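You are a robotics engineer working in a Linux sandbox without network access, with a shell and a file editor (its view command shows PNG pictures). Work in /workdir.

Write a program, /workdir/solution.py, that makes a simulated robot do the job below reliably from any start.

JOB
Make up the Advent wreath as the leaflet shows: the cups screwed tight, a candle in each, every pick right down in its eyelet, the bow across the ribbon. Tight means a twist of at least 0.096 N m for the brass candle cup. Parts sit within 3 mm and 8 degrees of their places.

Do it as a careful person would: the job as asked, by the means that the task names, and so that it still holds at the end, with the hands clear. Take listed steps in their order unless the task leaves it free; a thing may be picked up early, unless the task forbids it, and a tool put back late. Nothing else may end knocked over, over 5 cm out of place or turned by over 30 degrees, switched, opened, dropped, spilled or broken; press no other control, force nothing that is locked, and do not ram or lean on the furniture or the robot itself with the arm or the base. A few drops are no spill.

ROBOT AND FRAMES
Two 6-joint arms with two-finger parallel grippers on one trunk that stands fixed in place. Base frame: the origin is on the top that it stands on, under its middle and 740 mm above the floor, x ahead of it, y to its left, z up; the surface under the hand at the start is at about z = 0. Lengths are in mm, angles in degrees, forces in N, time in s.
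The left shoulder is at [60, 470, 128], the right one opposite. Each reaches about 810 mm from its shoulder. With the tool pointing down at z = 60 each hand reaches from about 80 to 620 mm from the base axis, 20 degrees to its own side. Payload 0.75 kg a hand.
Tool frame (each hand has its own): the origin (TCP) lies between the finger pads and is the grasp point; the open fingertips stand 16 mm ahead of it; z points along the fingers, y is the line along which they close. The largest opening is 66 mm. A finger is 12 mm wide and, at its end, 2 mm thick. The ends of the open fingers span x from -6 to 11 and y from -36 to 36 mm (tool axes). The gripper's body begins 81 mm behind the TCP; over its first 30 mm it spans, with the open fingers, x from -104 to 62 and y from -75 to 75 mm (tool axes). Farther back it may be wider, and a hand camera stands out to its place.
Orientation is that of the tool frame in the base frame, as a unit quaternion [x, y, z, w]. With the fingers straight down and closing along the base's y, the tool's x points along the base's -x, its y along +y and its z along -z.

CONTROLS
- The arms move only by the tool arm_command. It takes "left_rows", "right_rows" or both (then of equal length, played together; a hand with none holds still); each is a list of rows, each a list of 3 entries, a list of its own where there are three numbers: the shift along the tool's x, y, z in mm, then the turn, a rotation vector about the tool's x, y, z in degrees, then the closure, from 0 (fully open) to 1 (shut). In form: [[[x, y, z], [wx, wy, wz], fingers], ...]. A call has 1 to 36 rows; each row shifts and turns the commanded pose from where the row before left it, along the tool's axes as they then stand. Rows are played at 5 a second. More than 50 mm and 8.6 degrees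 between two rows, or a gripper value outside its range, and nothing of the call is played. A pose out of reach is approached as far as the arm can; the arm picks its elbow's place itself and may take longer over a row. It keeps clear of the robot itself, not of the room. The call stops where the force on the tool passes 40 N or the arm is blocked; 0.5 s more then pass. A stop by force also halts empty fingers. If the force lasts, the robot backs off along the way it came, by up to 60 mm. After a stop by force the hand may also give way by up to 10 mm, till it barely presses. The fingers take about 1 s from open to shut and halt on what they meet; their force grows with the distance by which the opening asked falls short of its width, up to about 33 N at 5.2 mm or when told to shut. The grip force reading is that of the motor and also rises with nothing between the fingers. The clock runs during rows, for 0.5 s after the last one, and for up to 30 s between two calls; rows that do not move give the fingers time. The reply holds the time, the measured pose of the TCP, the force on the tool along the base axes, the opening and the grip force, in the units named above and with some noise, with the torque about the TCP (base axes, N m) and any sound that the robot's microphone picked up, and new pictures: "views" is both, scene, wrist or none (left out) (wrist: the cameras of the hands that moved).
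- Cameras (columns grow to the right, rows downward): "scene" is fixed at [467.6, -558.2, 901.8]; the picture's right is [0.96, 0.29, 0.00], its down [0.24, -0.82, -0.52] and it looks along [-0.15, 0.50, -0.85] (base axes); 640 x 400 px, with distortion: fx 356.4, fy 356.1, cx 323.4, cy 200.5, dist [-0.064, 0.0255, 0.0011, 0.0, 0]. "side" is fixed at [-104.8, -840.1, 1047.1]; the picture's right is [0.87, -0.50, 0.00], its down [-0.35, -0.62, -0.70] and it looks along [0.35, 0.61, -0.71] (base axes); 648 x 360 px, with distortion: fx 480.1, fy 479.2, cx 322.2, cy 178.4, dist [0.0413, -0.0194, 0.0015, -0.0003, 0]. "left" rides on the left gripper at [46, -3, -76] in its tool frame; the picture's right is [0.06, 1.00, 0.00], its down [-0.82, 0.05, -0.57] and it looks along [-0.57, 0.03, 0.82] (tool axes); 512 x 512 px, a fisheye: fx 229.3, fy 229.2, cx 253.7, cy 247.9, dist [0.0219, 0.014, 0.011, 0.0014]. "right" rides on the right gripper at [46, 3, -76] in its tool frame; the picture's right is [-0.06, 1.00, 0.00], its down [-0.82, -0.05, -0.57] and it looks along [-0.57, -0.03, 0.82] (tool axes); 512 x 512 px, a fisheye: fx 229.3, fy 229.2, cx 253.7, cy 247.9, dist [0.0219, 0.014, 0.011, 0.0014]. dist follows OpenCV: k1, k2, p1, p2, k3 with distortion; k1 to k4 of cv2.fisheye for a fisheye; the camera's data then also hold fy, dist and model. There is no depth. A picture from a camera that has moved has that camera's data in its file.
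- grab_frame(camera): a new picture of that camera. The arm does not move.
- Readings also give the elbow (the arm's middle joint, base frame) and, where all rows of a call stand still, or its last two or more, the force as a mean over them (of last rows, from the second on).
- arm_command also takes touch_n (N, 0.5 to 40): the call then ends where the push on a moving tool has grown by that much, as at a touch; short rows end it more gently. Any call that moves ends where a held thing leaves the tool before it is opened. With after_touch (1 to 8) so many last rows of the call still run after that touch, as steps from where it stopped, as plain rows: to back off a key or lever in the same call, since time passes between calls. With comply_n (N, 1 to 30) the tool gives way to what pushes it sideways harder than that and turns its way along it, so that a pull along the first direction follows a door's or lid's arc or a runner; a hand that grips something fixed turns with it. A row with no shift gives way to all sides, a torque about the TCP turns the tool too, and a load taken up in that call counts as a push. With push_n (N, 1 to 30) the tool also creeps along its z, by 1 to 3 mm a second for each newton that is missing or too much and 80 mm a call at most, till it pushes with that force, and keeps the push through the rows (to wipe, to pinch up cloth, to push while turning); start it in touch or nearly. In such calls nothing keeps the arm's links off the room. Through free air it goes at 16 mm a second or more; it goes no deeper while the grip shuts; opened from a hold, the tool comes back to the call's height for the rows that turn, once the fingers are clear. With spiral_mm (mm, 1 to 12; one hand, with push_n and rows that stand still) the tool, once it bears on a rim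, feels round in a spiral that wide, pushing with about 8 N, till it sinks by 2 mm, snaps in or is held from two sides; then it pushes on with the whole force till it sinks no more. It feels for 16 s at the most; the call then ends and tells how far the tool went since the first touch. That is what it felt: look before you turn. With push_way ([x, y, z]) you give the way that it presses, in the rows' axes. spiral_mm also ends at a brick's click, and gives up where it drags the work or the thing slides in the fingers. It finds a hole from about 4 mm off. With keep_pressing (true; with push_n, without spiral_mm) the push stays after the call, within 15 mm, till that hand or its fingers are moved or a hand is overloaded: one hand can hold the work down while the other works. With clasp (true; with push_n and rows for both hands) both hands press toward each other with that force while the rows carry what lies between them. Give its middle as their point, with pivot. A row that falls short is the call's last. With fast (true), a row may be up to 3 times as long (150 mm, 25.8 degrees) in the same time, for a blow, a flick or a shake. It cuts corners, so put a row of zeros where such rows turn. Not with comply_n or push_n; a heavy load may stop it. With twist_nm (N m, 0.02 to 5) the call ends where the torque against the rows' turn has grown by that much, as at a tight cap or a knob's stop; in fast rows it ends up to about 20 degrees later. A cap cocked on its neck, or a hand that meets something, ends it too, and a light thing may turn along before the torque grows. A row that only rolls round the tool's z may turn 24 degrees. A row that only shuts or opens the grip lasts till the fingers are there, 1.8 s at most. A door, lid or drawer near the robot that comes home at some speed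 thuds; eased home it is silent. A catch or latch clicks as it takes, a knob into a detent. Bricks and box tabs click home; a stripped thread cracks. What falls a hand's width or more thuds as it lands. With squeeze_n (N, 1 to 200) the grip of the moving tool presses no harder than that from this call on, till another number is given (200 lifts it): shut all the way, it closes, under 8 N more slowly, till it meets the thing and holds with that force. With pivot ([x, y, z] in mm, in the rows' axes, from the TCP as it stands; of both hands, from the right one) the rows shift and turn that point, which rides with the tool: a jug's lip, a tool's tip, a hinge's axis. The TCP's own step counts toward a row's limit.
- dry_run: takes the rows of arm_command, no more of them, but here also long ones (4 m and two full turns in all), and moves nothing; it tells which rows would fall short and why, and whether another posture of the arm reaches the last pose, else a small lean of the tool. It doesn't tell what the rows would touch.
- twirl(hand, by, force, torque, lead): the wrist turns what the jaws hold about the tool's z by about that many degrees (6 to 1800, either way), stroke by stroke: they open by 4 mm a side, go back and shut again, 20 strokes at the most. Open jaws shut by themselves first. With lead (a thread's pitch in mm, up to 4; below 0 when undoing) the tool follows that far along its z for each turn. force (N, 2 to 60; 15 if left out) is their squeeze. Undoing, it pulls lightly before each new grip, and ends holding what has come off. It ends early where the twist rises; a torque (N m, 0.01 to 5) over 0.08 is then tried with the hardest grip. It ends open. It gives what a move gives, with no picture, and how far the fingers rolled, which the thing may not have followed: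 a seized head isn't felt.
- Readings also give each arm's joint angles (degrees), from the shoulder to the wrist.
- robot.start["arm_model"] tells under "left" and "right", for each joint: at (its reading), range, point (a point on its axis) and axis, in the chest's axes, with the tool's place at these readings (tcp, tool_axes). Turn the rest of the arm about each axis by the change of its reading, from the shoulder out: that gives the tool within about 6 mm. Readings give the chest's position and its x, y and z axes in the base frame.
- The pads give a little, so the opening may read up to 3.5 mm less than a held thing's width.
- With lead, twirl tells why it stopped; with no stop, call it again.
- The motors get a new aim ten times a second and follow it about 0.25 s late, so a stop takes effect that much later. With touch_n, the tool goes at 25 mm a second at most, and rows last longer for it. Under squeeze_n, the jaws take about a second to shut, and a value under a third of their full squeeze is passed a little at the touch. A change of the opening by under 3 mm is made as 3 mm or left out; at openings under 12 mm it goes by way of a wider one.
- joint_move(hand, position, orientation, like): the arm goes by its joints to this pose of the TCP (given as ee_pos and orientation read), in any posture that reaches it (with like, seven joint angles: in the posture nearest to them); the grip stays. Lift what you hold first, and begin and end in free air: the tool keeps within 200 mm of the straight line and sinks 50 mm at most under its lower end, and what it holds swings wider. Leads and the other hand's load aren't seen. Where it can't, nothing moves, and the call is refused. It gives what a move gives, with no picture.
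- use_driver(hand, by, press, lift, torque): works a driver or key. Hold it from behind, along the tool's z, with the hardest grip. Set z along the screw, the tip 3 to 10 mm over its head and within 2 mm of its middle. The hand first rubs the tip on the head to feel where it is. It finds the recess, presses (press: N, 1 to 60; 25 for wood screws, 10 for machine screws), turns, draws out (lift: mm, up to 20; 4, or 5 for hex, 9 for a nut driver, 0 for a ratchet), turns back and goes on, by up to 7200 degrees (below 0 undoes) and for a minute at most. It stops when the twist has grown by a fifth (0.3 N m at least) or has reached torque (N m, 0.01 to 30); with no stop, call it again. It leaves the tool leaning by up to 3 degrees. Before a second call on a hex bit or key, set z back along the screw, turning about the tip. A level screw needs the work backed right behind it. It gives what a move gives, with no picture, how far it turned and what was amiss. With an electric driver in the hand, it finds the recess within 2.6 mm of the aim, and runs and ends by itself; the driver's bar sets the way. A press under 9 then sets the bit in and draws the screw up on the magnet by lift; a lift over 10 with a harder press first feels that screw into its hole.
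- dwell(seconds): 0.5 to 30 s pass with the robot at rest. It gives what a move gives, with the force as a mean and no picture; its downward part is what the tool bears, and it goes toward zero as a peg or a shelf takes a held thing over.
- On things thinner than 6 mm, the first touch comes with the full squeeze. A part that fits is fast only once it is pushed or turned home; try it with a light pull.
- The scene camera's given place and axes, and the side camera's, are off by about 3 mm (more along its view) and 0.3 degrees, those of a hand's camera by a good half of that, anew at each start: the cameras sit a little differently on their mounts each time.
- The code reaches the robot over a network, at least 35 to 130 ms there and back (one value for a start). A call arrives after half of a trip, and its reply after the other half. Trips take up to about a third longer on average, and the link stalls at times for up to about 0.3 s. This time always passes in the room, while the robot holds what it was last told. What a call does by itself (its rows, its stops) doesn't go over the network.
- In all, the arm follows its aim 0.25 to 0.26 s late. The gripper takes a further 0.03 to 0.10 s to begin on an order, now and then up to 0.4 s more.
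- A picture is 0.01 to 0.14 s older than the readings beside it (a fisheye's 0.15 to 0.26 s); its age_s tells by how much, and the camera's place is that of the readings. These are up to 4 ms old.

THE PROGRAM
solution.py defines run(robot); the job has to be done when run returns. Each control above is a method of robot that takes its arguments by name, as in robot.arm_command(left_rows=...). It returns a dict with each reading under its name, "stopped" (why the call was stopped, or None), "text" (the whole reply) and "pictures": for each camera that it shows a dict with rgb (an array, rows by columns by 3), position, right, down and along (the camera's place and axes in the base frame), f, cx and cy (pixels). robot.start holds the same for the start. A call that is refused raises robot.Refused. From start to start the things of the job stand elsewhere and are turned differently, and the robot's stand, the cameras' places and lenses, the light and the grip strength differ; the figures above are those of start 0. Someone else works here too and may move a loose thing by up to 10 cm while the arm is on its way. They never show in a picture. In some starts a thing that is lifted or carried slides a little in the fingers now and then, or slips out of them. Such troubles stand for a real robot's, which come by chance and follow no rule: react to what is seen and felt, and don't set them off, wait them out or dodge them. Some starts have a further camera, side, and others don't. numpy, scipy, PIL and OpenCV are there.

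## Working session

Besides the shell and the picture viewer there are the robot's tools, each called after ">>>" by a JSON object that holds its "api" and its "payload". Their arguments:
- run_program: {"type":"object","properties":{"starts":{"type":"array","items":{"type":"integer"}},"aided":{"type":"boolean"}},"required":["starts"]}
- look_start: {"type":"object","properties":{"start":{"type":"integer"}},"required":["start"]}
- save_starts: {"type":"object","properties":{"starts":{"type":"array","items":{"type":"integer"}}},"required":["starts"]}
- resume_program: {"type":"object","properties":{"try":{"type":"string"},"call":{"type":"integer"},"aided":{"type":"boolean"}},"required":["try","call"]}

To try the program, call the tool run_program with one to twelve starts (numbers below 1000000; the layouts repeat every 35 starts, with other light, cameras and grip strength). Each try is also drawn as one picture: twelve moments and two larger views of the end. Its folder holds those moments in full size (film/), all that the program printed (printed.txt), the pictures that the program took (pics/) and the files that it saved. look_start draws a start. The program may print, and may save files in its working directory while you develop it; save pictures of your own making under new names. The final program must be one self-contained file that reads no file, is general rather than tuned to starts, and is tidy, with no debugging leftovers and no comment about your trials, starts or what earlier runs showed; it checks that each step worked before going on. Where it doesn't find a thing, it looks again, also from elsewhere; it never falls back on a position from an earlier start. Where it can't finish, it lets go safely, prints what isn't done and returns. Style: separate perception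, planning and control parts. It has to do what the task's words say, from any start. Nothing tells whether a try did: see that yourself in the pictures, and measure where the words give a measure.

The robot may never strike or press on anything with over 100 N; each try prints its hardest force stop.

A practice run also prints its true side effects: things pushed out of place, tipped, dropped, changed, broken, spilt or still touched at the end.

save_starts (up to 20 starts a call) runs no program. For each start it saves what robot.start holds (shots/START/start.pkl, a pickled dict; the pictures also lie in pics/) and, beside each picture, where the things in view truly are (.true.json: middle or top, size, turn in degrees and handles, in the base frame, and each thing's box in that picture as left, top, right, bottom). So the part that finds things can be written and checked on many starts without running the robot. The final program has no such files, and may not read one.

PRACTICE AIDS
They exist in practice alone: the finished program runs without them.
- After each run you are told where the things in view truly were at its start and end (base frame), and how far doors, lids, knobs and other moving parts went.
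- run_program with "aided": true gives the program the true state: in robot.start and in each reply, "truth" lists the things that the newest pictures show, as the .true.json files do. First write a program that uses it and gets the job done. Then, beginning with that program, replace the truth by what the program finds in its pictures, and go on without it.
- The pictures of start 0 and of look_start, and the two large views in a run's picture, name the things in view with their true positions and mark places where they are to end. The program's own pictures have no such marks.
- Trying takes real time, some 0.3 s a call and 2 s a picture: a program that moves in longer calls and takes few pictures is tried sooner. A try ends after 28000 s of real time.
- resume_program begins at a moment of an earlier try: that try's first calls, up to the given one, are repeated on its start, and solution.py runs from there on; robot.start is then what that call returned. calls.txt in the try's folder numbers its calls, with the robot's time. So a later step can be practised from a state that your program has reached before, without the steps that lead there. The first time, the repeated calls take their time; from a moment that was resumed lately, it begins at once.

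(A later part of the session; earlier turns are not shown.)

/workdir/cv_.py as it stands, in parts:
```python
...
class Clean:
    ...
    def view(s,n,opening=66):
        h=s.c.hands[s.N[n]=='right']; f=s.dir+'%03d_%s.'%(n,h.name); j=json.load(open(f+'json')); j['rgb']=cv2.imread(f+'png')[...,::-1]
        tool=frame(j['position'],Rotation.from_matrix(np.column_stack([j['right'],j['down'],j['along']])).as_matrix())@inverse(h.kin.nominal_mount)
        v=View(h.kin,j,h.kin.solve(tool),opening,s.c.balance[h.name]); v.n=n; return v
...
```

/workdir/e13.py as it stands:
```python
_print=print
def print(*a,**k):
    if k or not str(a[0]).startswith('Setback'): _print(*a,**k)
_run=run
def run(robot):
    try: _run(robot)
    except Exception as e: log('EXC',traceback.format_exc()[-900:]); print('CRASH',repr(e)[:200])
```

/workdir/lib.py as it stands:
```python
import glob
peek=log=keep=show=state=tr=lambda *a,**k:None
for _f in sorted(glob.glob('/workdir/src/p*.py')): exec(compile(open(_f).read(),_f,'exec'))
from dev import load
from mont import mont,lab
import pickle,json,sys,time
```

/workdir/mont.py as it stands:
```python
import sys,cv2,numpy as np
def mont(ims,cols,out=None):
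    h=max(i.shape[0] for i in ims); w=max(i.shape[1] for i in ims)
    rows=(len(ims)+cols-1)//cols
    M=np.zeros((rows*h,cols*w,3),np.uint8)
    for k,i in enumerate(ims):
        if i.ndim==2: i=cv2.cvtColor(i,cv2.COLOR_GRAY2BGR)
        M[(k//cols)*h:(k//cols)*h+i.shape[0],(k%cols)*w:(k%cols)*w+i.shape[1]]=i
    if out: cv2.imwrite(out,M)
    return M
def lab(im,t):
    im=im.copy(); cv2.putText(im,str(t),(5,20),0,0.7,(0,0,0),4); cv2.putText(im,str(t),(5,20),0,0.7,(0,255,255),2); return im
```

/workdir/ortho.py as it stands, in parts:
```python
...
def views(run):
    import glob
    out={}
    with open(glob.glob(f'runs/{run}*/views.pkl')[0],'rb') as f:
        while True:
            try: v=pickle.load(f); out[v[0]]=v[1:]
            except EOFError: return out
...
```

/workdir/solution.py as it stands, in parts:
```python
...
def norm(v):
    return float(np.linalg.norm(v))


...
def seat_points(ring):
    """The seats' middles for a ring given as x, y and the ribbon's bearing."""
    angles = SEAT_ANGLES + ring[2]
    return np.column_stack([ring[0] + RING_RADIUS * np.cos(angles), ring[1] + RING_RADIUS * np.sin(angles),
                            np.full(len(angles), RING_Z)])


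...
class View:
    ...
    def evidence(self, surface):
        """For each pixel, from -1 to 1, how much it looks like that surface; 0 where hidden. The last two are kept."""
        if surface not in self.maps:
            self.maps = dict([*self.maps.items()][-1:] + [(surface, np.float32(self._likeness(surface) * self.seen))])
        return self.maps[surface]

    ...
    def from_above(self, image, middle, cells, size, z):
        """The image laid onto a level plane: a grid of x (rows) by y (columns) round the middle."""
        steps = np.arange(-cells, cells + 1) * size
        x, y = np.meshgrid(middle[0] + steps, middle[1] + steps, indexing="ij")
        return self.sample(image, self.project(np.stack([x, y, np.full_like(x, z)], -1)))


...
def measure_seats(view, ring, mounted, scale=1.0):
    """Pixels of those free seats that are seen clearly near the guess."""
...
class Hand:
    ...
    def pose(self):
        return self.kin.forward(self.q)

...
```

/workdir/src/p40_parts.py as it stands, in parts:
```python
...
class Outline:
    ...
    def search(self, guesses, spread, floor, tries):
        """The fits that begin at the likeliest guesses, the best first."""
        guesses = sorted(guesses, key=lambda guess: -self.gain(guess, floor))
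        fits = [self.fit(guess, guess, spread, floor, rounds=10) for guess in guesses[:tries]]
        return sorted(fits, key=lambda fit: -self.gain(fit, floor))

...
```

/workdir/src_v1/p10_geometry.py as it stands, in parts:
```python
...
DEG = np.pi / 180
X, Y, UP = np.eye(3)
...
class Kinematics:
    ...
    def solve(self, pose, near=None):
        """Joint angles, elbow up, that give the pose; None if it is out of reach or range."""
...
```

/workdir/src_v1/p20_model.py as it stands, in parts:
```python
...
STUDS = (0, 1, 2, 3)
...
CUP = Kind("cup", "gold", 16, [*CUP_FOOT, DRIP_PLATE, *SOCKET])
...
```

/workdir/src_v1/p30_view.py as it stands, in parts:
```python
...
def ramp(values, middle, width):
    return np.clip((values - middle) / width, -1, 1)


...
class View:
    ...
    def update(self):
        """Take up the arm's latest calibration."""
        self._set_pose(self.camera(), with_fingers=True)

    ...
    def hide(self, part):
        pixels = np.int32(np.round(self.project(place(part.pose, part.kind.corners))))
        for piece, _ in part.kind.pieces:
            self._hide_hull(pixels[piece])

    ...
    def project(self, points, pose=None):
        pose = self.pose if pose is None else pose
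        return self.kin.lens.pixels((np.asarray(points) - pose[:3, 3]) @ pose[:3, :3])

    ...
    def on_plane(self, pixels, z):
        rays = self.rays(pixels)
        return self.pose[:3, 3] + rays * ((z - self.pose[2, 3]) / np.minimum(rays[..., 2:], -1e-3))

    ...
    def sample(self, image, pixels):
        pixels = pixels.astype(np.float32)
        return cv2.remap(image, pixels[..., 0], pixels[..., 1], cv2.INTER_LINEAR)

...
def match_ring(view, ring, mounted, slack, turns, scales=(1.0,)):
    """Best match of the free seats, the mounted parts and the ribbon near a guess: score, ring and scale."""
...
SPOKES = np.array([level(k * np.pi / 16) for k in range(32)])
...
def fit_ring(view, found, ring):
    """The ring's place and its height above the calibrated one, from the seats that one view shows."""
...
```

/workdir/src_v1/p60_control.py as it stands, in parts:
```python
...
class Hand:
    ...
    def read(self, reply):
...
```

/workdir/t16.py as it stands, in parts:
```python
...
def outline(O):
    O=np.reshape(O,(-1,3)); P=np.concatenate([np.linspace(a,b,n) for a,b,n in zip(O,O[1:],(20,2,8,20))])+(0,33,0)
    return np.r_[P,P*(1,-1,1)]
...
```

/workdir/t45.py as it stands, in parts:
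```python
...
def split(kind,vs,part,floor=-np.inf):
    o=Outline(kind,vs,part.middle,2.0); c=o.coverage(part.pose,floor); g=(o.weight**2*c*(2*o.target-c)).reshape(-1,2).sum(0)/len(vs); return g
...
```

```bash
cd /workdir && cat t51.py | head -30; cat build.py; cat > t60.py <<'EOF'
from cv_ import *
C=Clean('026_start170'); c=C.c
print(c.ring, [ (n,C.N[n]) for n in C.order if 455<n<490])
tiles=[]
for n in [n for n in C.order if 466<n<482]:
    v=C.view(n,25)
    found=measure_seats(v,c.ring,[])
    print(n,list(found), v.pose[:3,3].round())
    P=seat_points(c.ring)
    k=np.argmin(np.linalg.norm(P[:4,:2]-v.pose[:2,3],axis=1))
    im=v.from_above(v.rgb,P[k],100,0.3,45); ev=v.from_above(v.evidence('fitting'),P[k],100,0.3,45)
    t=np.vstack([np.clip(im,0,255)[...,::-1],np.dstack([(ev+1)*127]*3)]).astype(np.uint8).copy()
    cv2.putText(t,f'{n} s{k}',(2,12),0,0.45,(0,0,255),1)
    tiles.append(t)
cv2.imwrite('v/a.png',np.hstack(tiles))
EOF
python build.py e13.py >/dev/null; cp solution_v1.py /tmp/keep.py; timeout 500 python t60.py 2>&1 | tail -20; cp solution_v1.py solution.py
```

```text
from rv import *
def loose(c):
    views=c.views; c.loose=[]
    for colour in ("red", "gold", "brown"):
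        for spot in coloured_spots(views, colour, Room.MIDDLE, 560):
            near = views_of(views, spot, 3)
            if len(near) > 1 and c._is_new(spot):
                c.loose += [part for _, part in candidates(near, spot, colour)[:1] if c._is_new(part.middle)]
if __name__=='__main__':
  for a in sys.argv[1:]:
    run,n=a.split(':'); R=Run(run); c=cell_at(R,int(n)); loose(c)
    print(run,*[f'{p.kind.name[:4]} {p.middle.round()} T{p.tilt / DEG:.0f} q{p.quality:.2f};' for p in c.loose])
    for p in c.loose:
        if p.kind in (RED_BAUBLE,BOW):
            for h in c.hands:
                pl=c.planner(h,p); cost,g=pl.best_grasp(p,c.rim(p.kind,STEPS[p.kind][-1]),c.facing()); print('  ',p.kind.name,h.name,cost,g and (g.family[0],g.family[1]/DEG), 'views',len(c.planner(h).viewpoints(p.middle,3,copy.copy(c.planner(h,p).room))))
import glob,sys,re
def source(): return ''.join(open(f).read() for f in sorted(glob.glob('/workdir/src/p*.py')))
if __name__=='__main__':
    s=source()
    if len(sys.argv)>1:   # experiment: library + dev hooks + experiment file
        s+='\n'+open('/workdir/devhooks.py').read()+'\n'+open(sys.argv[1]).read()
    else:
        s=''.join(l for l in s.splitlines(True) if not l.rstrip().endswith('# dev'))
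    open('/workdir/solution.py','w').write(s.rstrip()+'\n')
    compile(s,'solution.py','exec')
[368.7 -58.    3.2] [(465, 'right'), (468, 'right'), (470, 'right'), (472, 'right'), (474, 'right'), (476, 'right'), (478, 'right'), (480, 'right'), (482, 'right')]
468 [7, 8, 9] [386. -36. 160.]
470 [8, 9, 10] [363. -15. 159.]
472 [7, 8] [411. -61. 160.]
474 [3, 5, 6, 7, 8, 10] [ 272. -185.  290.]
476 [8, 9] [386. -34. 158.]
478 [8, 9] [369. -18. 163.]
480 [7, 8, 9] [409. -56. 158.]
```

View /workdir/v/a.png

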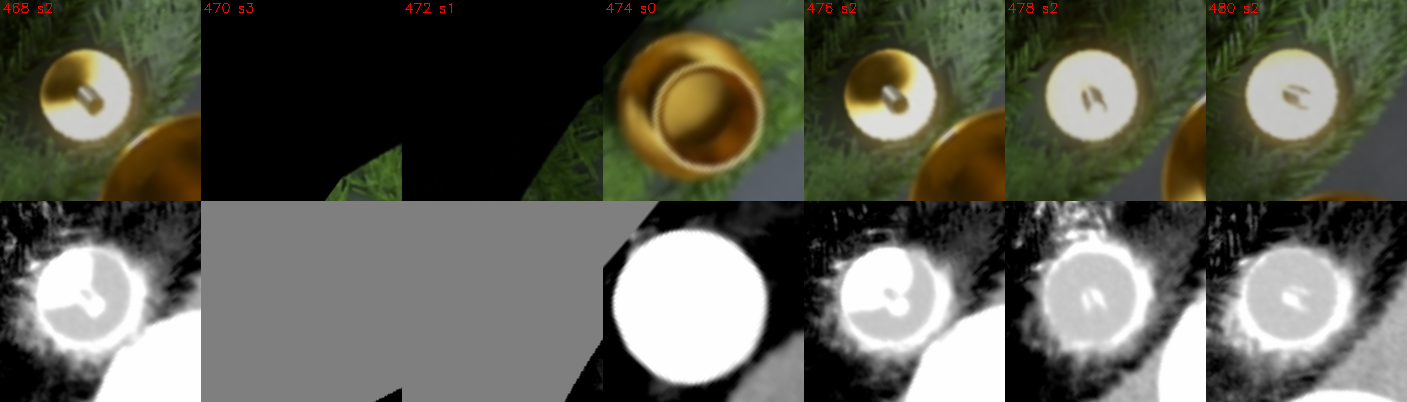

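```bash
cd /workdir && cat rv.py | head -40; cat runs/026_start170/printed.txt | head; cat runs/026_start160/printed.txt | head -5;  cat runs/026_start174/printed.txt | head -5; cat runs/026_start164/printed.txt | head -8
```

```text
# rebuild the views and fits of a run
from lib import *
import glob
def _stream(p):
    out=[]
    if not glob.glob(p): return out
    with open(p,'rb') as f:
        while True:
            try: out.append(pickle.load(f))
            except EOFError: return out
class Run:
    def __init__(s,run):
        s.run=run
        s.L={n:(name,kw,e) for n,name,kw,e in load(run)}; d=sorted(glob.glob(f'/workdir/runs/{run}*'),key=len)[0]
        s.start=s.L[0][2]; s.V={v[0]:v for v in _stream(d+'/views.pkl')}; s.F=_stream(d+'/fits.pkl')
        import os
        if os.path.exists(d+'/start.pkl'): s.start=pickle.load(open(d+'/start.pkl','rb'))
    def view(s,n):
        name,kw,e=s.L[n]; h=kw.get('camera') or ('left' if 'left_rows' in kw else 'right'); kin=Kinematics(s.start,h); _,pose,err,reading,opening=s.V[n]; kin.errors=err
        v=View(kin,e['pictures'][h],reading,opening,white_balance(s.start['pictures'][h]['rgb'])); v.n=n; v.truth=e.get('truth'); v.tool=v.pose@inverse(kin.mount()); return v
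    def fit(s,n):
        for m,tag,name,pose,rim in s.F:
            if m==n: return Part([k for k in KINDS if k.name==name][0],pose),rim
def over(view,part,text='',half=None,floor=-np.inf):
    half=half or part.kind.size+4
    w=Window(view,part.middle,half,half/150); im=w.cut(np.ascontiguousarray(view.rgb[...,::-1])); im=np.uint8(255*(np.clip(im,0,255)/255)**.7)
    d=w.draw(part.kind,part.pose,floor)
    for k,col in((0,(255,255,0)),(1,(0,255,255))):
        for c in cv2.findContours(np.uint8(d[...,k]>.5),cv2.RETR_LIST,cv2.CHAIN_APPROX_NONE)[0]:
            c=c[::3,0]; im[c[:,1],c[:,0]]=col
    return lab(im,text)
np.set_printoptions(precision=1,suppress=True,linewidth=200)
def unpack(X):
    kin=Kinematics.__new__(Kinematics); kin.__dict__.update(X['kin']); L=[c for c in globals().values() if isinstance(c,type) and hasattr(c,'pixels')][0]; kin.lens=L.__new__(L); kin.lens.__dict__.update(X['kin']['lens'])
    return View(kin,X['pic'],X['reading'],X['opening'],X['bal']),Part([k for k in KINDS if k.name==X['kind']][0],X['pose'])
def cell_at(R,n):
    """the cell as rebuilt from the last survey before call n"""
    class Rb: start=R.start
    c=Cell(Rb); d=sorted(glob.glob(f'/workdir/runs/{R.run}*'),key=len)[0]; lines=[l for l in open(d+'/dev.txt') if l.split()[0].isdigit() and int(l.split()[0])<=n]
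    import re; num=lambda s:np.array([float(x) for x in re.findall(r'-?\d+\.?\d*',s)])
Setback: the seat for the cup is not to be seen.
The wreath is made up.
Setback: the cup is not between the fingers.
The wreath is made up.
Setback: the cup is not between the fingers.
The wreath is made up.
Setback: the gold bauble is not between the fingers.
Setback: the right arm stopped in row 2 (right hand): the held thing left the tool; the commanded pose is now the measured one.
Setback: the gold bauble is not between the fingers.
The wreath is made up.
```

```bash
cd /workdir && head -12 lib.py; cat > t60.py <<'EOF'
from cv_ import *
C=Clean('026_start170'); c=C.c
for n in (468,470,472,476,478,480):
    v=C.view(n,25)
    M=[(CUP,0),(CUP,1)]
    found=measure_seats(v,c.ring,M)
    ring,rise=fit_ring(v,found,c.ring)
    _,r2,_=match_ring(v,ring,M,12,np.arange(-4,5,2)*DEG)
    print(n,list(found),ring/(1,1,DEG),rise,list(measure_seats(v,ring,M)),r2/(1,1,DEG),list(measure_seats(v,r2,M)))
    point=seat_points(ring)[2]; outline=np.full(32,14.5); steps=np.arange(-4,4.01,.25)
    pixels = v.project(point + SPOKES[:, None] * (outline[:, None] + steps)[..., None])
    w=v.sample(v.rgb,pixels).min(2)
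    print(w[::4,::2].astype(int))
EOF
timeout 500 python t60.py 2>&1 | tail -60
```

```text
import glob
peek=log=keep=show=state=tr=lambda *a,**k:None
for _f in sorted(glob.glob('/workdir/src/p*.py')): exec(compile(open(_f).read(),_f,'exec'))
from dev import load
from mont import mont,lab
import pickle,json,sys,time
468 [7, 8, 9] [368.1 -62.8 181.8] -0.6375111018582572 [7, 8, 9] [368.1 -62.8 181.8] [7, 8, 9]
[[203 203 201 195 178 144 108  75  68  68  61  53  51  52  52  50  50]
 [201 200 197 184 159 122  88  67  56  55  57  60  66  66  62  52  61]
 [202 202 201 196 181 145 106  75  59  55  51  45  40  39  39  43  49]
 [203 203 202 201 194 177 143  94  51  42  44  47  57  71  79  79  73]
 [ 66  71  77  86  97 109 103  71  33  28  32  34  34  32  31  30  30]
 [ 18  18  18  18  20  26  30  25  12  14  17  16  15  15  16  14   9]
 [  6   8  12  18  27  40  47  31  16  15  19  21  20  19  18  17  16]
 [203 203 202 201 196 180 135  71  44  39  39  39  39  37  38  40  40]]
470 [8, 9, 10] [368.2 -62.6 181.9] -0.45724914262680494 [8, 9, 10] [368.2 -62.6 181.9] [8, 9, 10]
[[179 177 175 170 155 123  88  61  52  50  46  41  39  37  36  34  33]
 [180 179 177 173 161 141  99  68  46  46  49  55  58  56  47  41  36]
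 [180 179 177 172 159 124  84  54  48  47  43  36  32  29  29  31  35]
 [180 180 181 180 175 161 128  84  50  40  38  40  48  54  55  52  48]
 [181 180 179 177 173 161 134  85  43  25  26  27  26  25  25  25  25]
 [175 174 173 172 170 159 128  80  45  38  37  36  33  27  23  27  23]
 [167 164 160 155 150 144 123  88  55  46  47  48  46  44  41  39  37]
 [170 168 167 164 160 142 104  68  47  43  44  43  40  37  35  36  37]]
472 [7, 8] [367.4 -63.  182.1] 0.009694822682976906 [7, 8, 9] [367.4 -63.  182.1] [7, 8, 9]
[[181 181 181 180 179 169 150 111  74  61  61  57  51  51  53  56  55]
 [182 182 180 177 170 151 119  85  63  53  49  49  52  54  51  46  42]
 [181 181 180 172 157 122  84  54  39  37  35  34  33  33  33  37  42]
 [172 168 163 155 132  92  57  46  45  44  45  54  67  78  79  70  67]
 [121 112 104  98  93  71  46  41  47  50  50  50  48  46  45  47  45]
 [160 154 147 141 135 121  83  52  42  44  45  42  39  38  34  25  23]
 [182 182 183 182 180 172 156 118  74  41  39  40  40  40  39  37  35]
 [182 182 182 182 181 178 163 127  71  50  47  45  44  42  40  40  41]]
476 [8, 9] [368.2 -62.7 181.9] -0.8547376801046371 [8, 9] [368.2 -62.7 181.9] [8, 9]
[[219 219 216 209 186 143  92  69  68  70  65  55  50  50  50  50  52]
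 [218 218 215 204 181 138  97  68  56  57  61  67  72  70  62  45  44]
 [219 218 217 213 202 168 121  75  57  54  50  43  38  36  36  39  44]
 [178 190 199 206 209 194 144  82  48  42  43  47  59  76  84  77  70]
 [ 19  21  24  32  44  64  76  56  28  22  28  31  31  30  29  28  28]
 [  6   5   4   3   4   8  13  14  10  11  15  15  13  11  12  13  10]
 [  9  13  17  22  29  41  49  38  20  17  21  22  21  21  20  19  18]
 [218 218 218 217 212 185 121  67  42  38  39  40  40  39  41  46  48]]
478 [8, 9] [368.2 -62.5 181.8] -0.7681671135818025 [8, 9, 10] [366.7 -62.5 181.8] [8, 9, 10]
[[202 200 196 187 167 137  99  70  64  61  54  47  45  43  41  40  42]
 [202 200 197 182 151 112  76  57  49  52  57  62  63  59  52  43  39]
 [202 201 200 197 185 154 105  65  53  51  47  42  38  36  36  38  41]
 [203 203 202 201 195 179 138  87  53  40  38  40  46  54  58  55  51]
 [201 200 197 193 186 173 145  93  41  19  17  19  19  18  17  17  17]
 [199 197 195 192 188 180 160 118  67  35  33  34  33  29  25  23  19]
 [193 190 187 182 177 167 141  96  55  48  51  52  50  46  43  40  40]
 [198 197 196 192 182 157 108  70  53  50  50  49  49  48  48  47  46]]
480 [7, 8, 9] [367.8 -62.9 182. ] -0.6241513884599277 [7, 8, 9] [367.8 -62.9 182. ] [7, 8, 9]
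[[194 194 194 193 189 169 129  83  66  68  67  61  59  59  59  56  55]
 [195 194 192 187 173 144 103  72  55  52  55  61  70  69  64  56  50]
 [195 195 193 187 172 135  93  68  51  48  45  41  40  41  44  49  55]
 [194 194 193 190 182 155 102  68  53  50  51  57  71  84  87  80  70]
 [179 171 162 153 145 130  99  59  48  52  55  55  55  54  50  49  50]
 [189 186 182 177 169 156 127  85  48  44  48  50  45  39  36  31  24]
 [195 196 197 196 192 184 163 119  67  41  43  45  46  42  39  37  34]
 [196 196 196 196 195 190 173 125  71  50  46  44  43  40  38  39  41]]
```

```bash
cd /workdir && ls runs/*/views.pkl | sed 's/runs\///; s/\/views.pkl//' | tr '\n' ' '; df -h . | tail -1; cat dev.py | head -30; sed -n 1,60p devhooks.py | cut -c1-220
```

```text
009_start0 009_start1 010_start1 011_start1 014_start0 014_start14 014_start18 014_start2 014_start21 014_start23 014_start32 014_start5 014_start6 014_start8 015_start1 015_start3 016_start1 016_start3 016_start4 016_start7 019_start1 019_start12 019_start16 019_start3 019_start7 020_start1 020_start12 020_start7 021_start0 021_start14 021_start16 021_start2 021_start23 021_start3 021_start8 022_start0 022_start1 022_start12 022_start14 022_start16 022_start2 022_start23 022_start3 022_start7 022_start8 023_start37 023_start40 023_start41 023_start44 023_start49 023_start53 023_start56 023_start57 023_start58 023_start59 023_start67 023_start68 024_start102 024_start70 024_start73 024_start75 024_start79 024_start84 024_start91 024_start92 024_start93 024_start94 025_start114 025_start115 025_start116 025_start120 025_start127 025_start128 025_start129 025_start130 025_start131 025_start132 /dev/vda        252G  8.5G   73G  11% /
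import numpy as np, os, pickle, time, cv2
from scipy.spatial.transform import Rotation as Rot
np.set_printoptions(precision=2,suppress=True,linewidth=160)
DOWN=np.diag([-1.,1.,-1.])
def R_of(yaw=0,pitch=0,roll=0):
    return (Rot.from_euler('z',yaw,degrees=True)*Rot.from_euler('y',-pitch,degrees=True)).as_matrix()@DOWN@Rot.from_euler('z',roll,degrees=True).as_matrix()
class Rec:
    """records every call"""
    def __init__(s,robot):
        s._r=robot; s.start=robot.start; s.Refused=robot.Refused; s.n=0; s._save('start',{},robot.start); s.last=robot.start
    def _save(s,name,kw,d):
        e=dict(d)
        e['text']='\n'.join(l for l in d.get('text','').split('\n') if not l.startswith(('left','right','chest','time_s')))
        if d.get('pictures'):
            e['pictures']={k:{**v,'rgb':cv2.imencode('.jpg',v['rgb'][...,::-1].copy(),[cv2.IMWRITE_JPEG_QUALITY,90,cv2.IMWRITE_JPEG_SAMPLING_FACTOR,cv2.IMWRITE_JPEG_SAMPLING_FACTOR_444])[1]} for k,v in d['pictures'].items()}
        with open('log.pkl','ab') as f: pickle.dump((s.n,name,kw,e),f)
    def __getattr__(s,name):
        def f(**kw):
            d=getattr(s._r,name)(**kw); s.n+=1; s._save(name,kw,d)
            if 'left_ee_pos' in d: s.last=d
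            s.truth=d.get('truth')
            return d
        return f
class Lazy(dict):
    def __getitem__(s,k):
        v=dict.__getitem__(s,k)
        if k!='rgb': return v
        im=cv2.imdecode(v,1); return im[...,::-1].copy() if v.ravel()[0]==255 else im
def load(run):
    import glob
import sys,pickle,time,os,traceback; sys.path.insert(0,'/workdir')
from dev import Rec
np.set_printoptions(precision=1,suppress=True,linewidth=250)
REC=[None]; LAST=[None]
def log(*a):
    r=REC[0]
    with open('dev.txt','a') as f: print('%d %.0f'%(r.n,r.last['time_s']) if r else '',*a,file=f)
def state(h,tag=''):
    log('  ',tag,h.name[0],h.pose[:3,3],'F',h.force,'op',h.opening,h.reply[h.name+'_grasp_force'],h.reply['stopped'] or '')
def keep(view):
    r=REC[0]; view.n=r.n; view.truth=getattr(r,'truth',None)
    with open('views.pkl','ab') as f: pickle.dump((r.n,view.pose,view.kin.errors,view.reading,view.opening),f)
def show(view,part,tag,rim=None):
    kind,pose=part.kind,part.pose
    w=Window(view,pose[:3,3] if rim is None else (pose[:3,3]+rim)/2,kind.size+4,(kind.size+4)/120); im=w.cut(np.ascontiguousarray(view.rgb[...,::-1])); im=np.uint8(255*(np.clip(im,0,255)/255)**.7)
    im[w.seen<.5]=im[w.seen<.5]*.7+[40,0,0]
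    d=w.draw(kind,pose)
    for k,col in((0,(255,255,0)),(1,(0,255,255))):
        for c in cv2.findContours(np.uint8(d[...,k]>.5),cv2.RETR_LIST,cv2.CHAIN_APPROX_NONE)[0]:
            c=c[::3,0]; im[c[:,1],c[:,0]]=col
    if rim is not None:
        c=(rim+np.array([level(a)*3.5 for a in np.arange(12)*np.pi/6])-w.eye)@w.rotation; c=np.int32(c[:,:2]*w.focal/c[:,2:]+w.cells/2).clip(0,w.cells-1); im[c[:,1],c[:,0]]=(255,0,255)
    cv2.putText(im,'%d %s'%(view.n,tag),(3,14),0,.5,(0,255,255),1)
    os.makedirs('fit',exist_ok=True); cv2.imwrite('fit/%04d_%s.jpg'%(view.n,tag),im)
    with open('fits.pkl','ab') as f: pickle.dump((view.n,tag,kind.name,pose,rim),f)
    if rim is None and LAST[0] is not part: LAST[0]=part; log('  ',tag,kind.name,part.middle,'T%.0f q%.2f'%(part.tilt/DEG,part.quality))
def tr(cell,view,kind,p):
    T=view.truth or []
    ring=[t for t in T if t['name']=='fir ring']
    T=[t for t in T if kind.name in t['name'] and ('cup' in t['name'])==(kind is CUP)]
    if T:
        t=min(T,key=lambda t:norm(np.array(t['centre'])[:2]-p[:2])); log('   TRUE',t['name'],t['centre'],'yaw',t['yaw'],'tilt',t['tilt'],t['foot_top_z'],[(r['centre'],r['yaw']) for r in ring])
def recorded(robot):
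    REC[0]=Rec(robot); return REC[0]
def cached_start(cell,robot):
    """calibration and first survey, cached by start"""
    st=robot.start
    key='/workdir/cache/c%d_%d_%d.pkl'%(st['pictures']['left']['rgb'].astype(int).sum()//100000,st['left_ee_pos'][0],st['right_ee_pos'][1])
    if os.path.exists(key):
        cell.ring,cell.hands[0].kin.errors,cell.hands[1].kin.errors,ground,loose=pickle.load(open(key,'rb'))
        cell.room=Room(cell.ring,[h.kin.shoulder for h in cell.hands]); cell.room.ground=ground; cell.loose=[Part(KINDS[k],p,q) for k,p,q in loose]
        for h in cell.hands: h.renew_aim(); h.go([h.rest_posture])
    else:
        cell.calibrate(); cell.survey()
        pickle.dump((cell.ring,cell.hands[0].kin.errors,cell.hands[1].kin.errors,cell.room.ground,[(KINDS.index(p.kind),p.pose,p.quality) for p in cell.loose]),open(key,'wb'))
def peek(cell,hand,kind,p):
    try:
        if 'truth' in cell.robot.start: cell.robot.grab_frame(camera=hand.name); tr(cell,cell.robot,kind,p)
    except Exception as e: log('peek',repr(e))
```

```bash
cd /workdir && cat > t61.py <<'EOF'
from cv_ import *
import lib,re
old=lib.measure_seat
def make(level_,share,n):
  def new(view, point, outline):
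    steps = np.arange(-4, 4.01, 0.25)
    design = np.column_stack([SPOKES[:, :2], np.ones(32)])
    point = np.array(point)
    for _ in range(3):
        pixels = view.project(point + SPOKES[:, None] * (outline[:, None] + steps)[..., None])
        whiteness = view.sample(view.rgb, pixels).min(2)
        glare = whiteness[:, :n].mean(1, keepdims=True) * (outline[:, None] > 10)
        profiles = np.where(glare > level_, ramp(whiteness, share * glare, 50) * view.sample(view.seen, pixels),
                            view.sample(view.evidence("fitting"), pixels))
        sums = np.cumsum(profiles, axis=1)
        last = np.minimum(sums.argmax(1), len(steps) - 2)
        good = (2 * sums.max(1) - sums[:, -1] > 8) & (last > 1) & (last < len(steps) - 3) & (profiles != 0).all(1)
        if good.sum() < 10:
            return None
        before, after = profiles[np.arange(32), last], profiles[np.arange(32), last + 1]
        edges = steps[last] + 0.25 * np.clip(before / np.maximum(before - after, 1e-3), 0, 1)
        weights = good.astype(float)
        for _ in range(6):
            weighted = design.T * weights
            fit = np.linalg.solve(weighted @ design + np.diag([0.01, 0.01, 0.5]), weighted @ edges)
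            weights = good / (1 + ((edges - design @ fit) / 0.4) ** 2)
        point[:2] += fit[:2]
    new.g=(glare>level_).mean()
    return view.project(point) if weights.sum() > 15 and abs(fit[2]) < 2 else None
  return new
F=[old,make(140,.55,4),make(120,.55,4),make(140,.5,4),make(140,.6,4)]
if __name__=='__main__':
  rows=[]
  def glarey(v,p):
    px=v.project(p+SPOKES[:,None]*np.array([8,10.])[:,None]); return (v.sample(v.rgb,px).min(2)>140).mean()
  def case(v,ring,seats,tag):
    lib.measure_seat=old
    found=measure_seats(v,ring,[]); eyes={k:p for k,p in found.items() if k>3}
    if len(eyes)<2: return
    ring,rise=fit_ring(v,found,ring); ring,rise=fit_ring(v,eyes,ring)
    for s in seats:
        p=seat_points(ring)[s]+UP*rise
        if v.sample(v.seen,v.project(p+18*SPOKES)[None]).mean()<.8: continue
        out=[]
        for f in F:
            px=f(v,p+(1.2,-.8,0),np.full(32,14.5)); out.append(np.nan if px is None else norm(v.on_plane(px,p[2])-p))
        rows.append((tag,glarey(v,p),*out))
  for d in sorted(glob.glob('runs/02[345]*/views.pkl')):
    run=d.split('/')[1]; R=Run(run); txt=open(f'runs/{run}/dev.txt').read()
    m=re.search(r'^(\d+) \d+ misfit \S+ \d+ \[(.*?)\]',txt,re.M); n0=int(m[1]); ring0=np.array(m[2].split(),float)
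    for m in re.finditer(r'^(\d+) \d+ +seat ([0-3]) .* ring \[(.*?)\]',txt,re.M):
        v=R.view(int(m[1])); f=R.fit(int(m[1]))
        if f: v.hide(f[0])
        ring=np.array(m[3].split(),float)*(1,1,DEG); case(v,ring,[int(m[2])],0)
        if ring0 is not None:
            for n in [n for n in R.V if 0<n<=n0]: case(R.view(n),np.r_[ring0[:2],ring[2]],STUDS,1)
            ring0=None
  C=Clean('026_start170')
  for n in (468,470,472,476,478,480): case(C.view(n,25),np.array([368.1,-62.8,181.8*DEG]),[2],2)
  A=np.array(rows); np.save('/tmp/A.npy',A); np.set_printoptions(precision=2)
  for t in (0,1,2):
    for lo,hi in ((-1,.02),(.02,.6),(.6,2)):
        B=A[(A[:,0]==t)&(A[:,1]>lo)&(A[:,1]<=hi)][:,2:]
        if len(B): print(t,lo,len(B),'found',np.isfinite(B).sum(0),'rms',np.sqrt(np.nanmean(B**2,0)),'max',np.nanmax(B,0))
EOF
timeout 550 python t61.py 2>&1 | tail -12
```

```text
Traceback (most recent call last):
  File "/workdir/t61.py", line 50, in <module>
    m=re.search(r'^(\d+) \d+ misfit \S+ \d+ \[(.*?)\]',txt,re.M); n0=int(m[1]); ring0=np.array(m[2].split(),float)
                                                                         ~^^^
TypeError: 'NoneType' object is not subscriptable
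```

```bash
cd /workdir && python - <<'EOF'
s=open('t61.py').read()
s=s.replace("; n0=int(m[1]); ring0=np.array(m[2].split(),float)","; n0=m and int(m[1]); ring0=m and np.array(m[2].split(),float)")
open('t61.py','w').write(s)
EOF
timeout 550 python t61.py 2>&1 | tail -12
```

```text
Traceback (most recent call last):
  File "/workdir/t61.py", line 56, in <module>
    for n in [n for n in R.V if 0<n<=n0]: case(R.view(n),np.r_[ring0[:2],ring[2]],STUDS,1)
                                               ~~~~~~^^^
  File "/workdir/rv.py", line 20, in view
    v=View(kin,e['pictures'][h],reading,opening,white_balance(s.start['pictures'][h]['rgb'])); v.n=n; v.truth=e.get('truth'); v.tool=v.pose@inverse(kin.mount()); return v
               ~~~~~~~~~~~~~^^^
KeyError: 'right'
```

```bash
cd /workdir && python - <<'EOF'
s=open('t61.py').read()
s=s.replace("for n in [n for n in R.V if 0<n<=n0]: case(R.view(n),np.r_[ring0[:2],ring[2]],STUDS,1)","""E={}
            for n in [n for n in sorted(R.V) if n>n0][:14:7]: w=R.view(n); E[w.kin.shoulder[1]>0]=w.kin.errors
            for n in [n for n in R.V if 3<n<=n0]:
                w=R.view(n); w.kin.errors=E[w.kin.shoulder[1]>0]; w.update(); case(w,np.r_[ring0[:2],ring[2]],STUDS,1)""")
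open('t61.py','w').write(s)
EOF
timeout 570 python t61.py 2>&1 | tail -12
```

```text
/workdir/t61.py:67: RuntimeWarning: Mean of empty slice
  if len(B): print(t,lo,len(B),'found',np.isfinite(B).sum(0),'rms',np.sqrt(np.nanmean(B**2,0)),'max',np.nanmax(B,0))
/workdir/t61.py:67: RuntimeWarning: All-NaN slice encountered
  if len(B): print(t,lo,len(B),'found',np.isfinite(B).sum(0),'rms',np.sqrt(np.nanmean(B**2,0)),'max',np.nanmax(B,0))
0 -1 80 found [80 80 80 80 80] rms [0.64 0.64 0.64 0.64 0.64] max [1.92 1.92 1.92 1.92 1.92]
0 0.02 2 found [2 2 2 2 2] rms [1.14 1.36 1.37 1.29 1.46] max [1.58 1.47 1.47 1.39 1.59]
0 0.6 7 found [7 7 7 7 7] rms [0.76 0.58 0.55 0.54 0.62] max [1.22 1.18 1.16 1.09 1.28]
1 -1 325 found [325 325 325 325 325] rms [0.32 0.32 0.33 0.32 0.32] max [0.74 0.74 0.9  0.74 0.74]
1 0.02 262 found [262 262 259 262 262] rms [0.51 0.59 0.59 0.57 0.61] max [0.99 1.51 1.48 1.43 1.57]
1 0.6 136 found [ 98 135 135 135 135] rms [1.01 0.53 0.5  0.54 0.53] max [2.51 1.52 1.52 1.57 1.49]
2 0.02 1 found [0 1 1 1 1] rms [ nan 1.12 1.12 1.04 1.19] max [ nan 1.12 1.12 1.04 1.19]
2 0.6 5 found [0 4 4 4 4] rms [ nan 0.15 0.18 0.16 0.15] max [ nan 0.21 0.23 0.22 0.21]
```

```bash
cd /workdir && python - <<'EOF'
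s=open('t61.py').read()
s=s.replace("def make(level_,share,n):","def make(level_,share,n,off=0):")
s=s.replace("        weights = good.astype(float)\n","        edges += off * (glare[:,0] > level_)\n        weights = good.astype(float)\n")
s=s.replace("F=[old,make(140,.55,4),make(120,.55,4),make(140,.5,4),make(140,.6,4)]","F=[old,make(140,.5,4),make(140,.5,4,.5),make(140,.5,4,.9),make(140,.5,4,1.3),make(130,.5,4,.9)]")
open('t61.py','w').write(s)
EOF
timeout 570 python t61.py 2>&1 | tail -8
```

```text
0 -1 80 found [80 80 80 80 80 80] rms [0.64 0.64 0.64 0.64 0.64 0.64] max [1.92 1.92 1.92 1.92 1.92 1.92]
0 0.02 2 found [2 2 2 2 2 2] rms [1.14 1.29 0.95 0.69 0.47 0.7 ] max [1.58 1.39 1.05 0.8  0.57 0.8 ]
0 0.6 7 found [7 7 7 7 7 7] rms [0.76 0.54 0.4  0.32 0.32 0.31] max [1.22 1.09 0.77 0.52 0.64 0.52]
1 -1 325 found [325 325 325 325 325 325] rms [0.32 0.32 0.32 0.32 0.32 0.32] max [0.74 0.74 0.74 0.74 0.74 0.74]
1 0.02 262 found [262 262 262 262 259 259] rms [0.51 0.57 0.51 0.49 0.48 0.48] max [0.99 1.43 1.16 1.21 1.16 1.05]
1 0.6 136 found [ 98 135 134 132 124 132] rms [1.01 0.54 0.5  0.48 0.47 0.48] max [2.51 1.57 1.54 1.52 1.52 1.52]
2 0.02 1 found [0 1 1 1 1 1] rms [ nan 1.04 0.64 0.4  0.19 0.4 ] max [ nan 1.04 0.64 0.4  0.19 0.4 ]
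2 0.6 5 found [0 4 5 5 5 5] rms [ nan 0.16 0.34 0.25 0.2  0.26] max [ nan 0.22 0.69 0.47 0.29 0.47]
```

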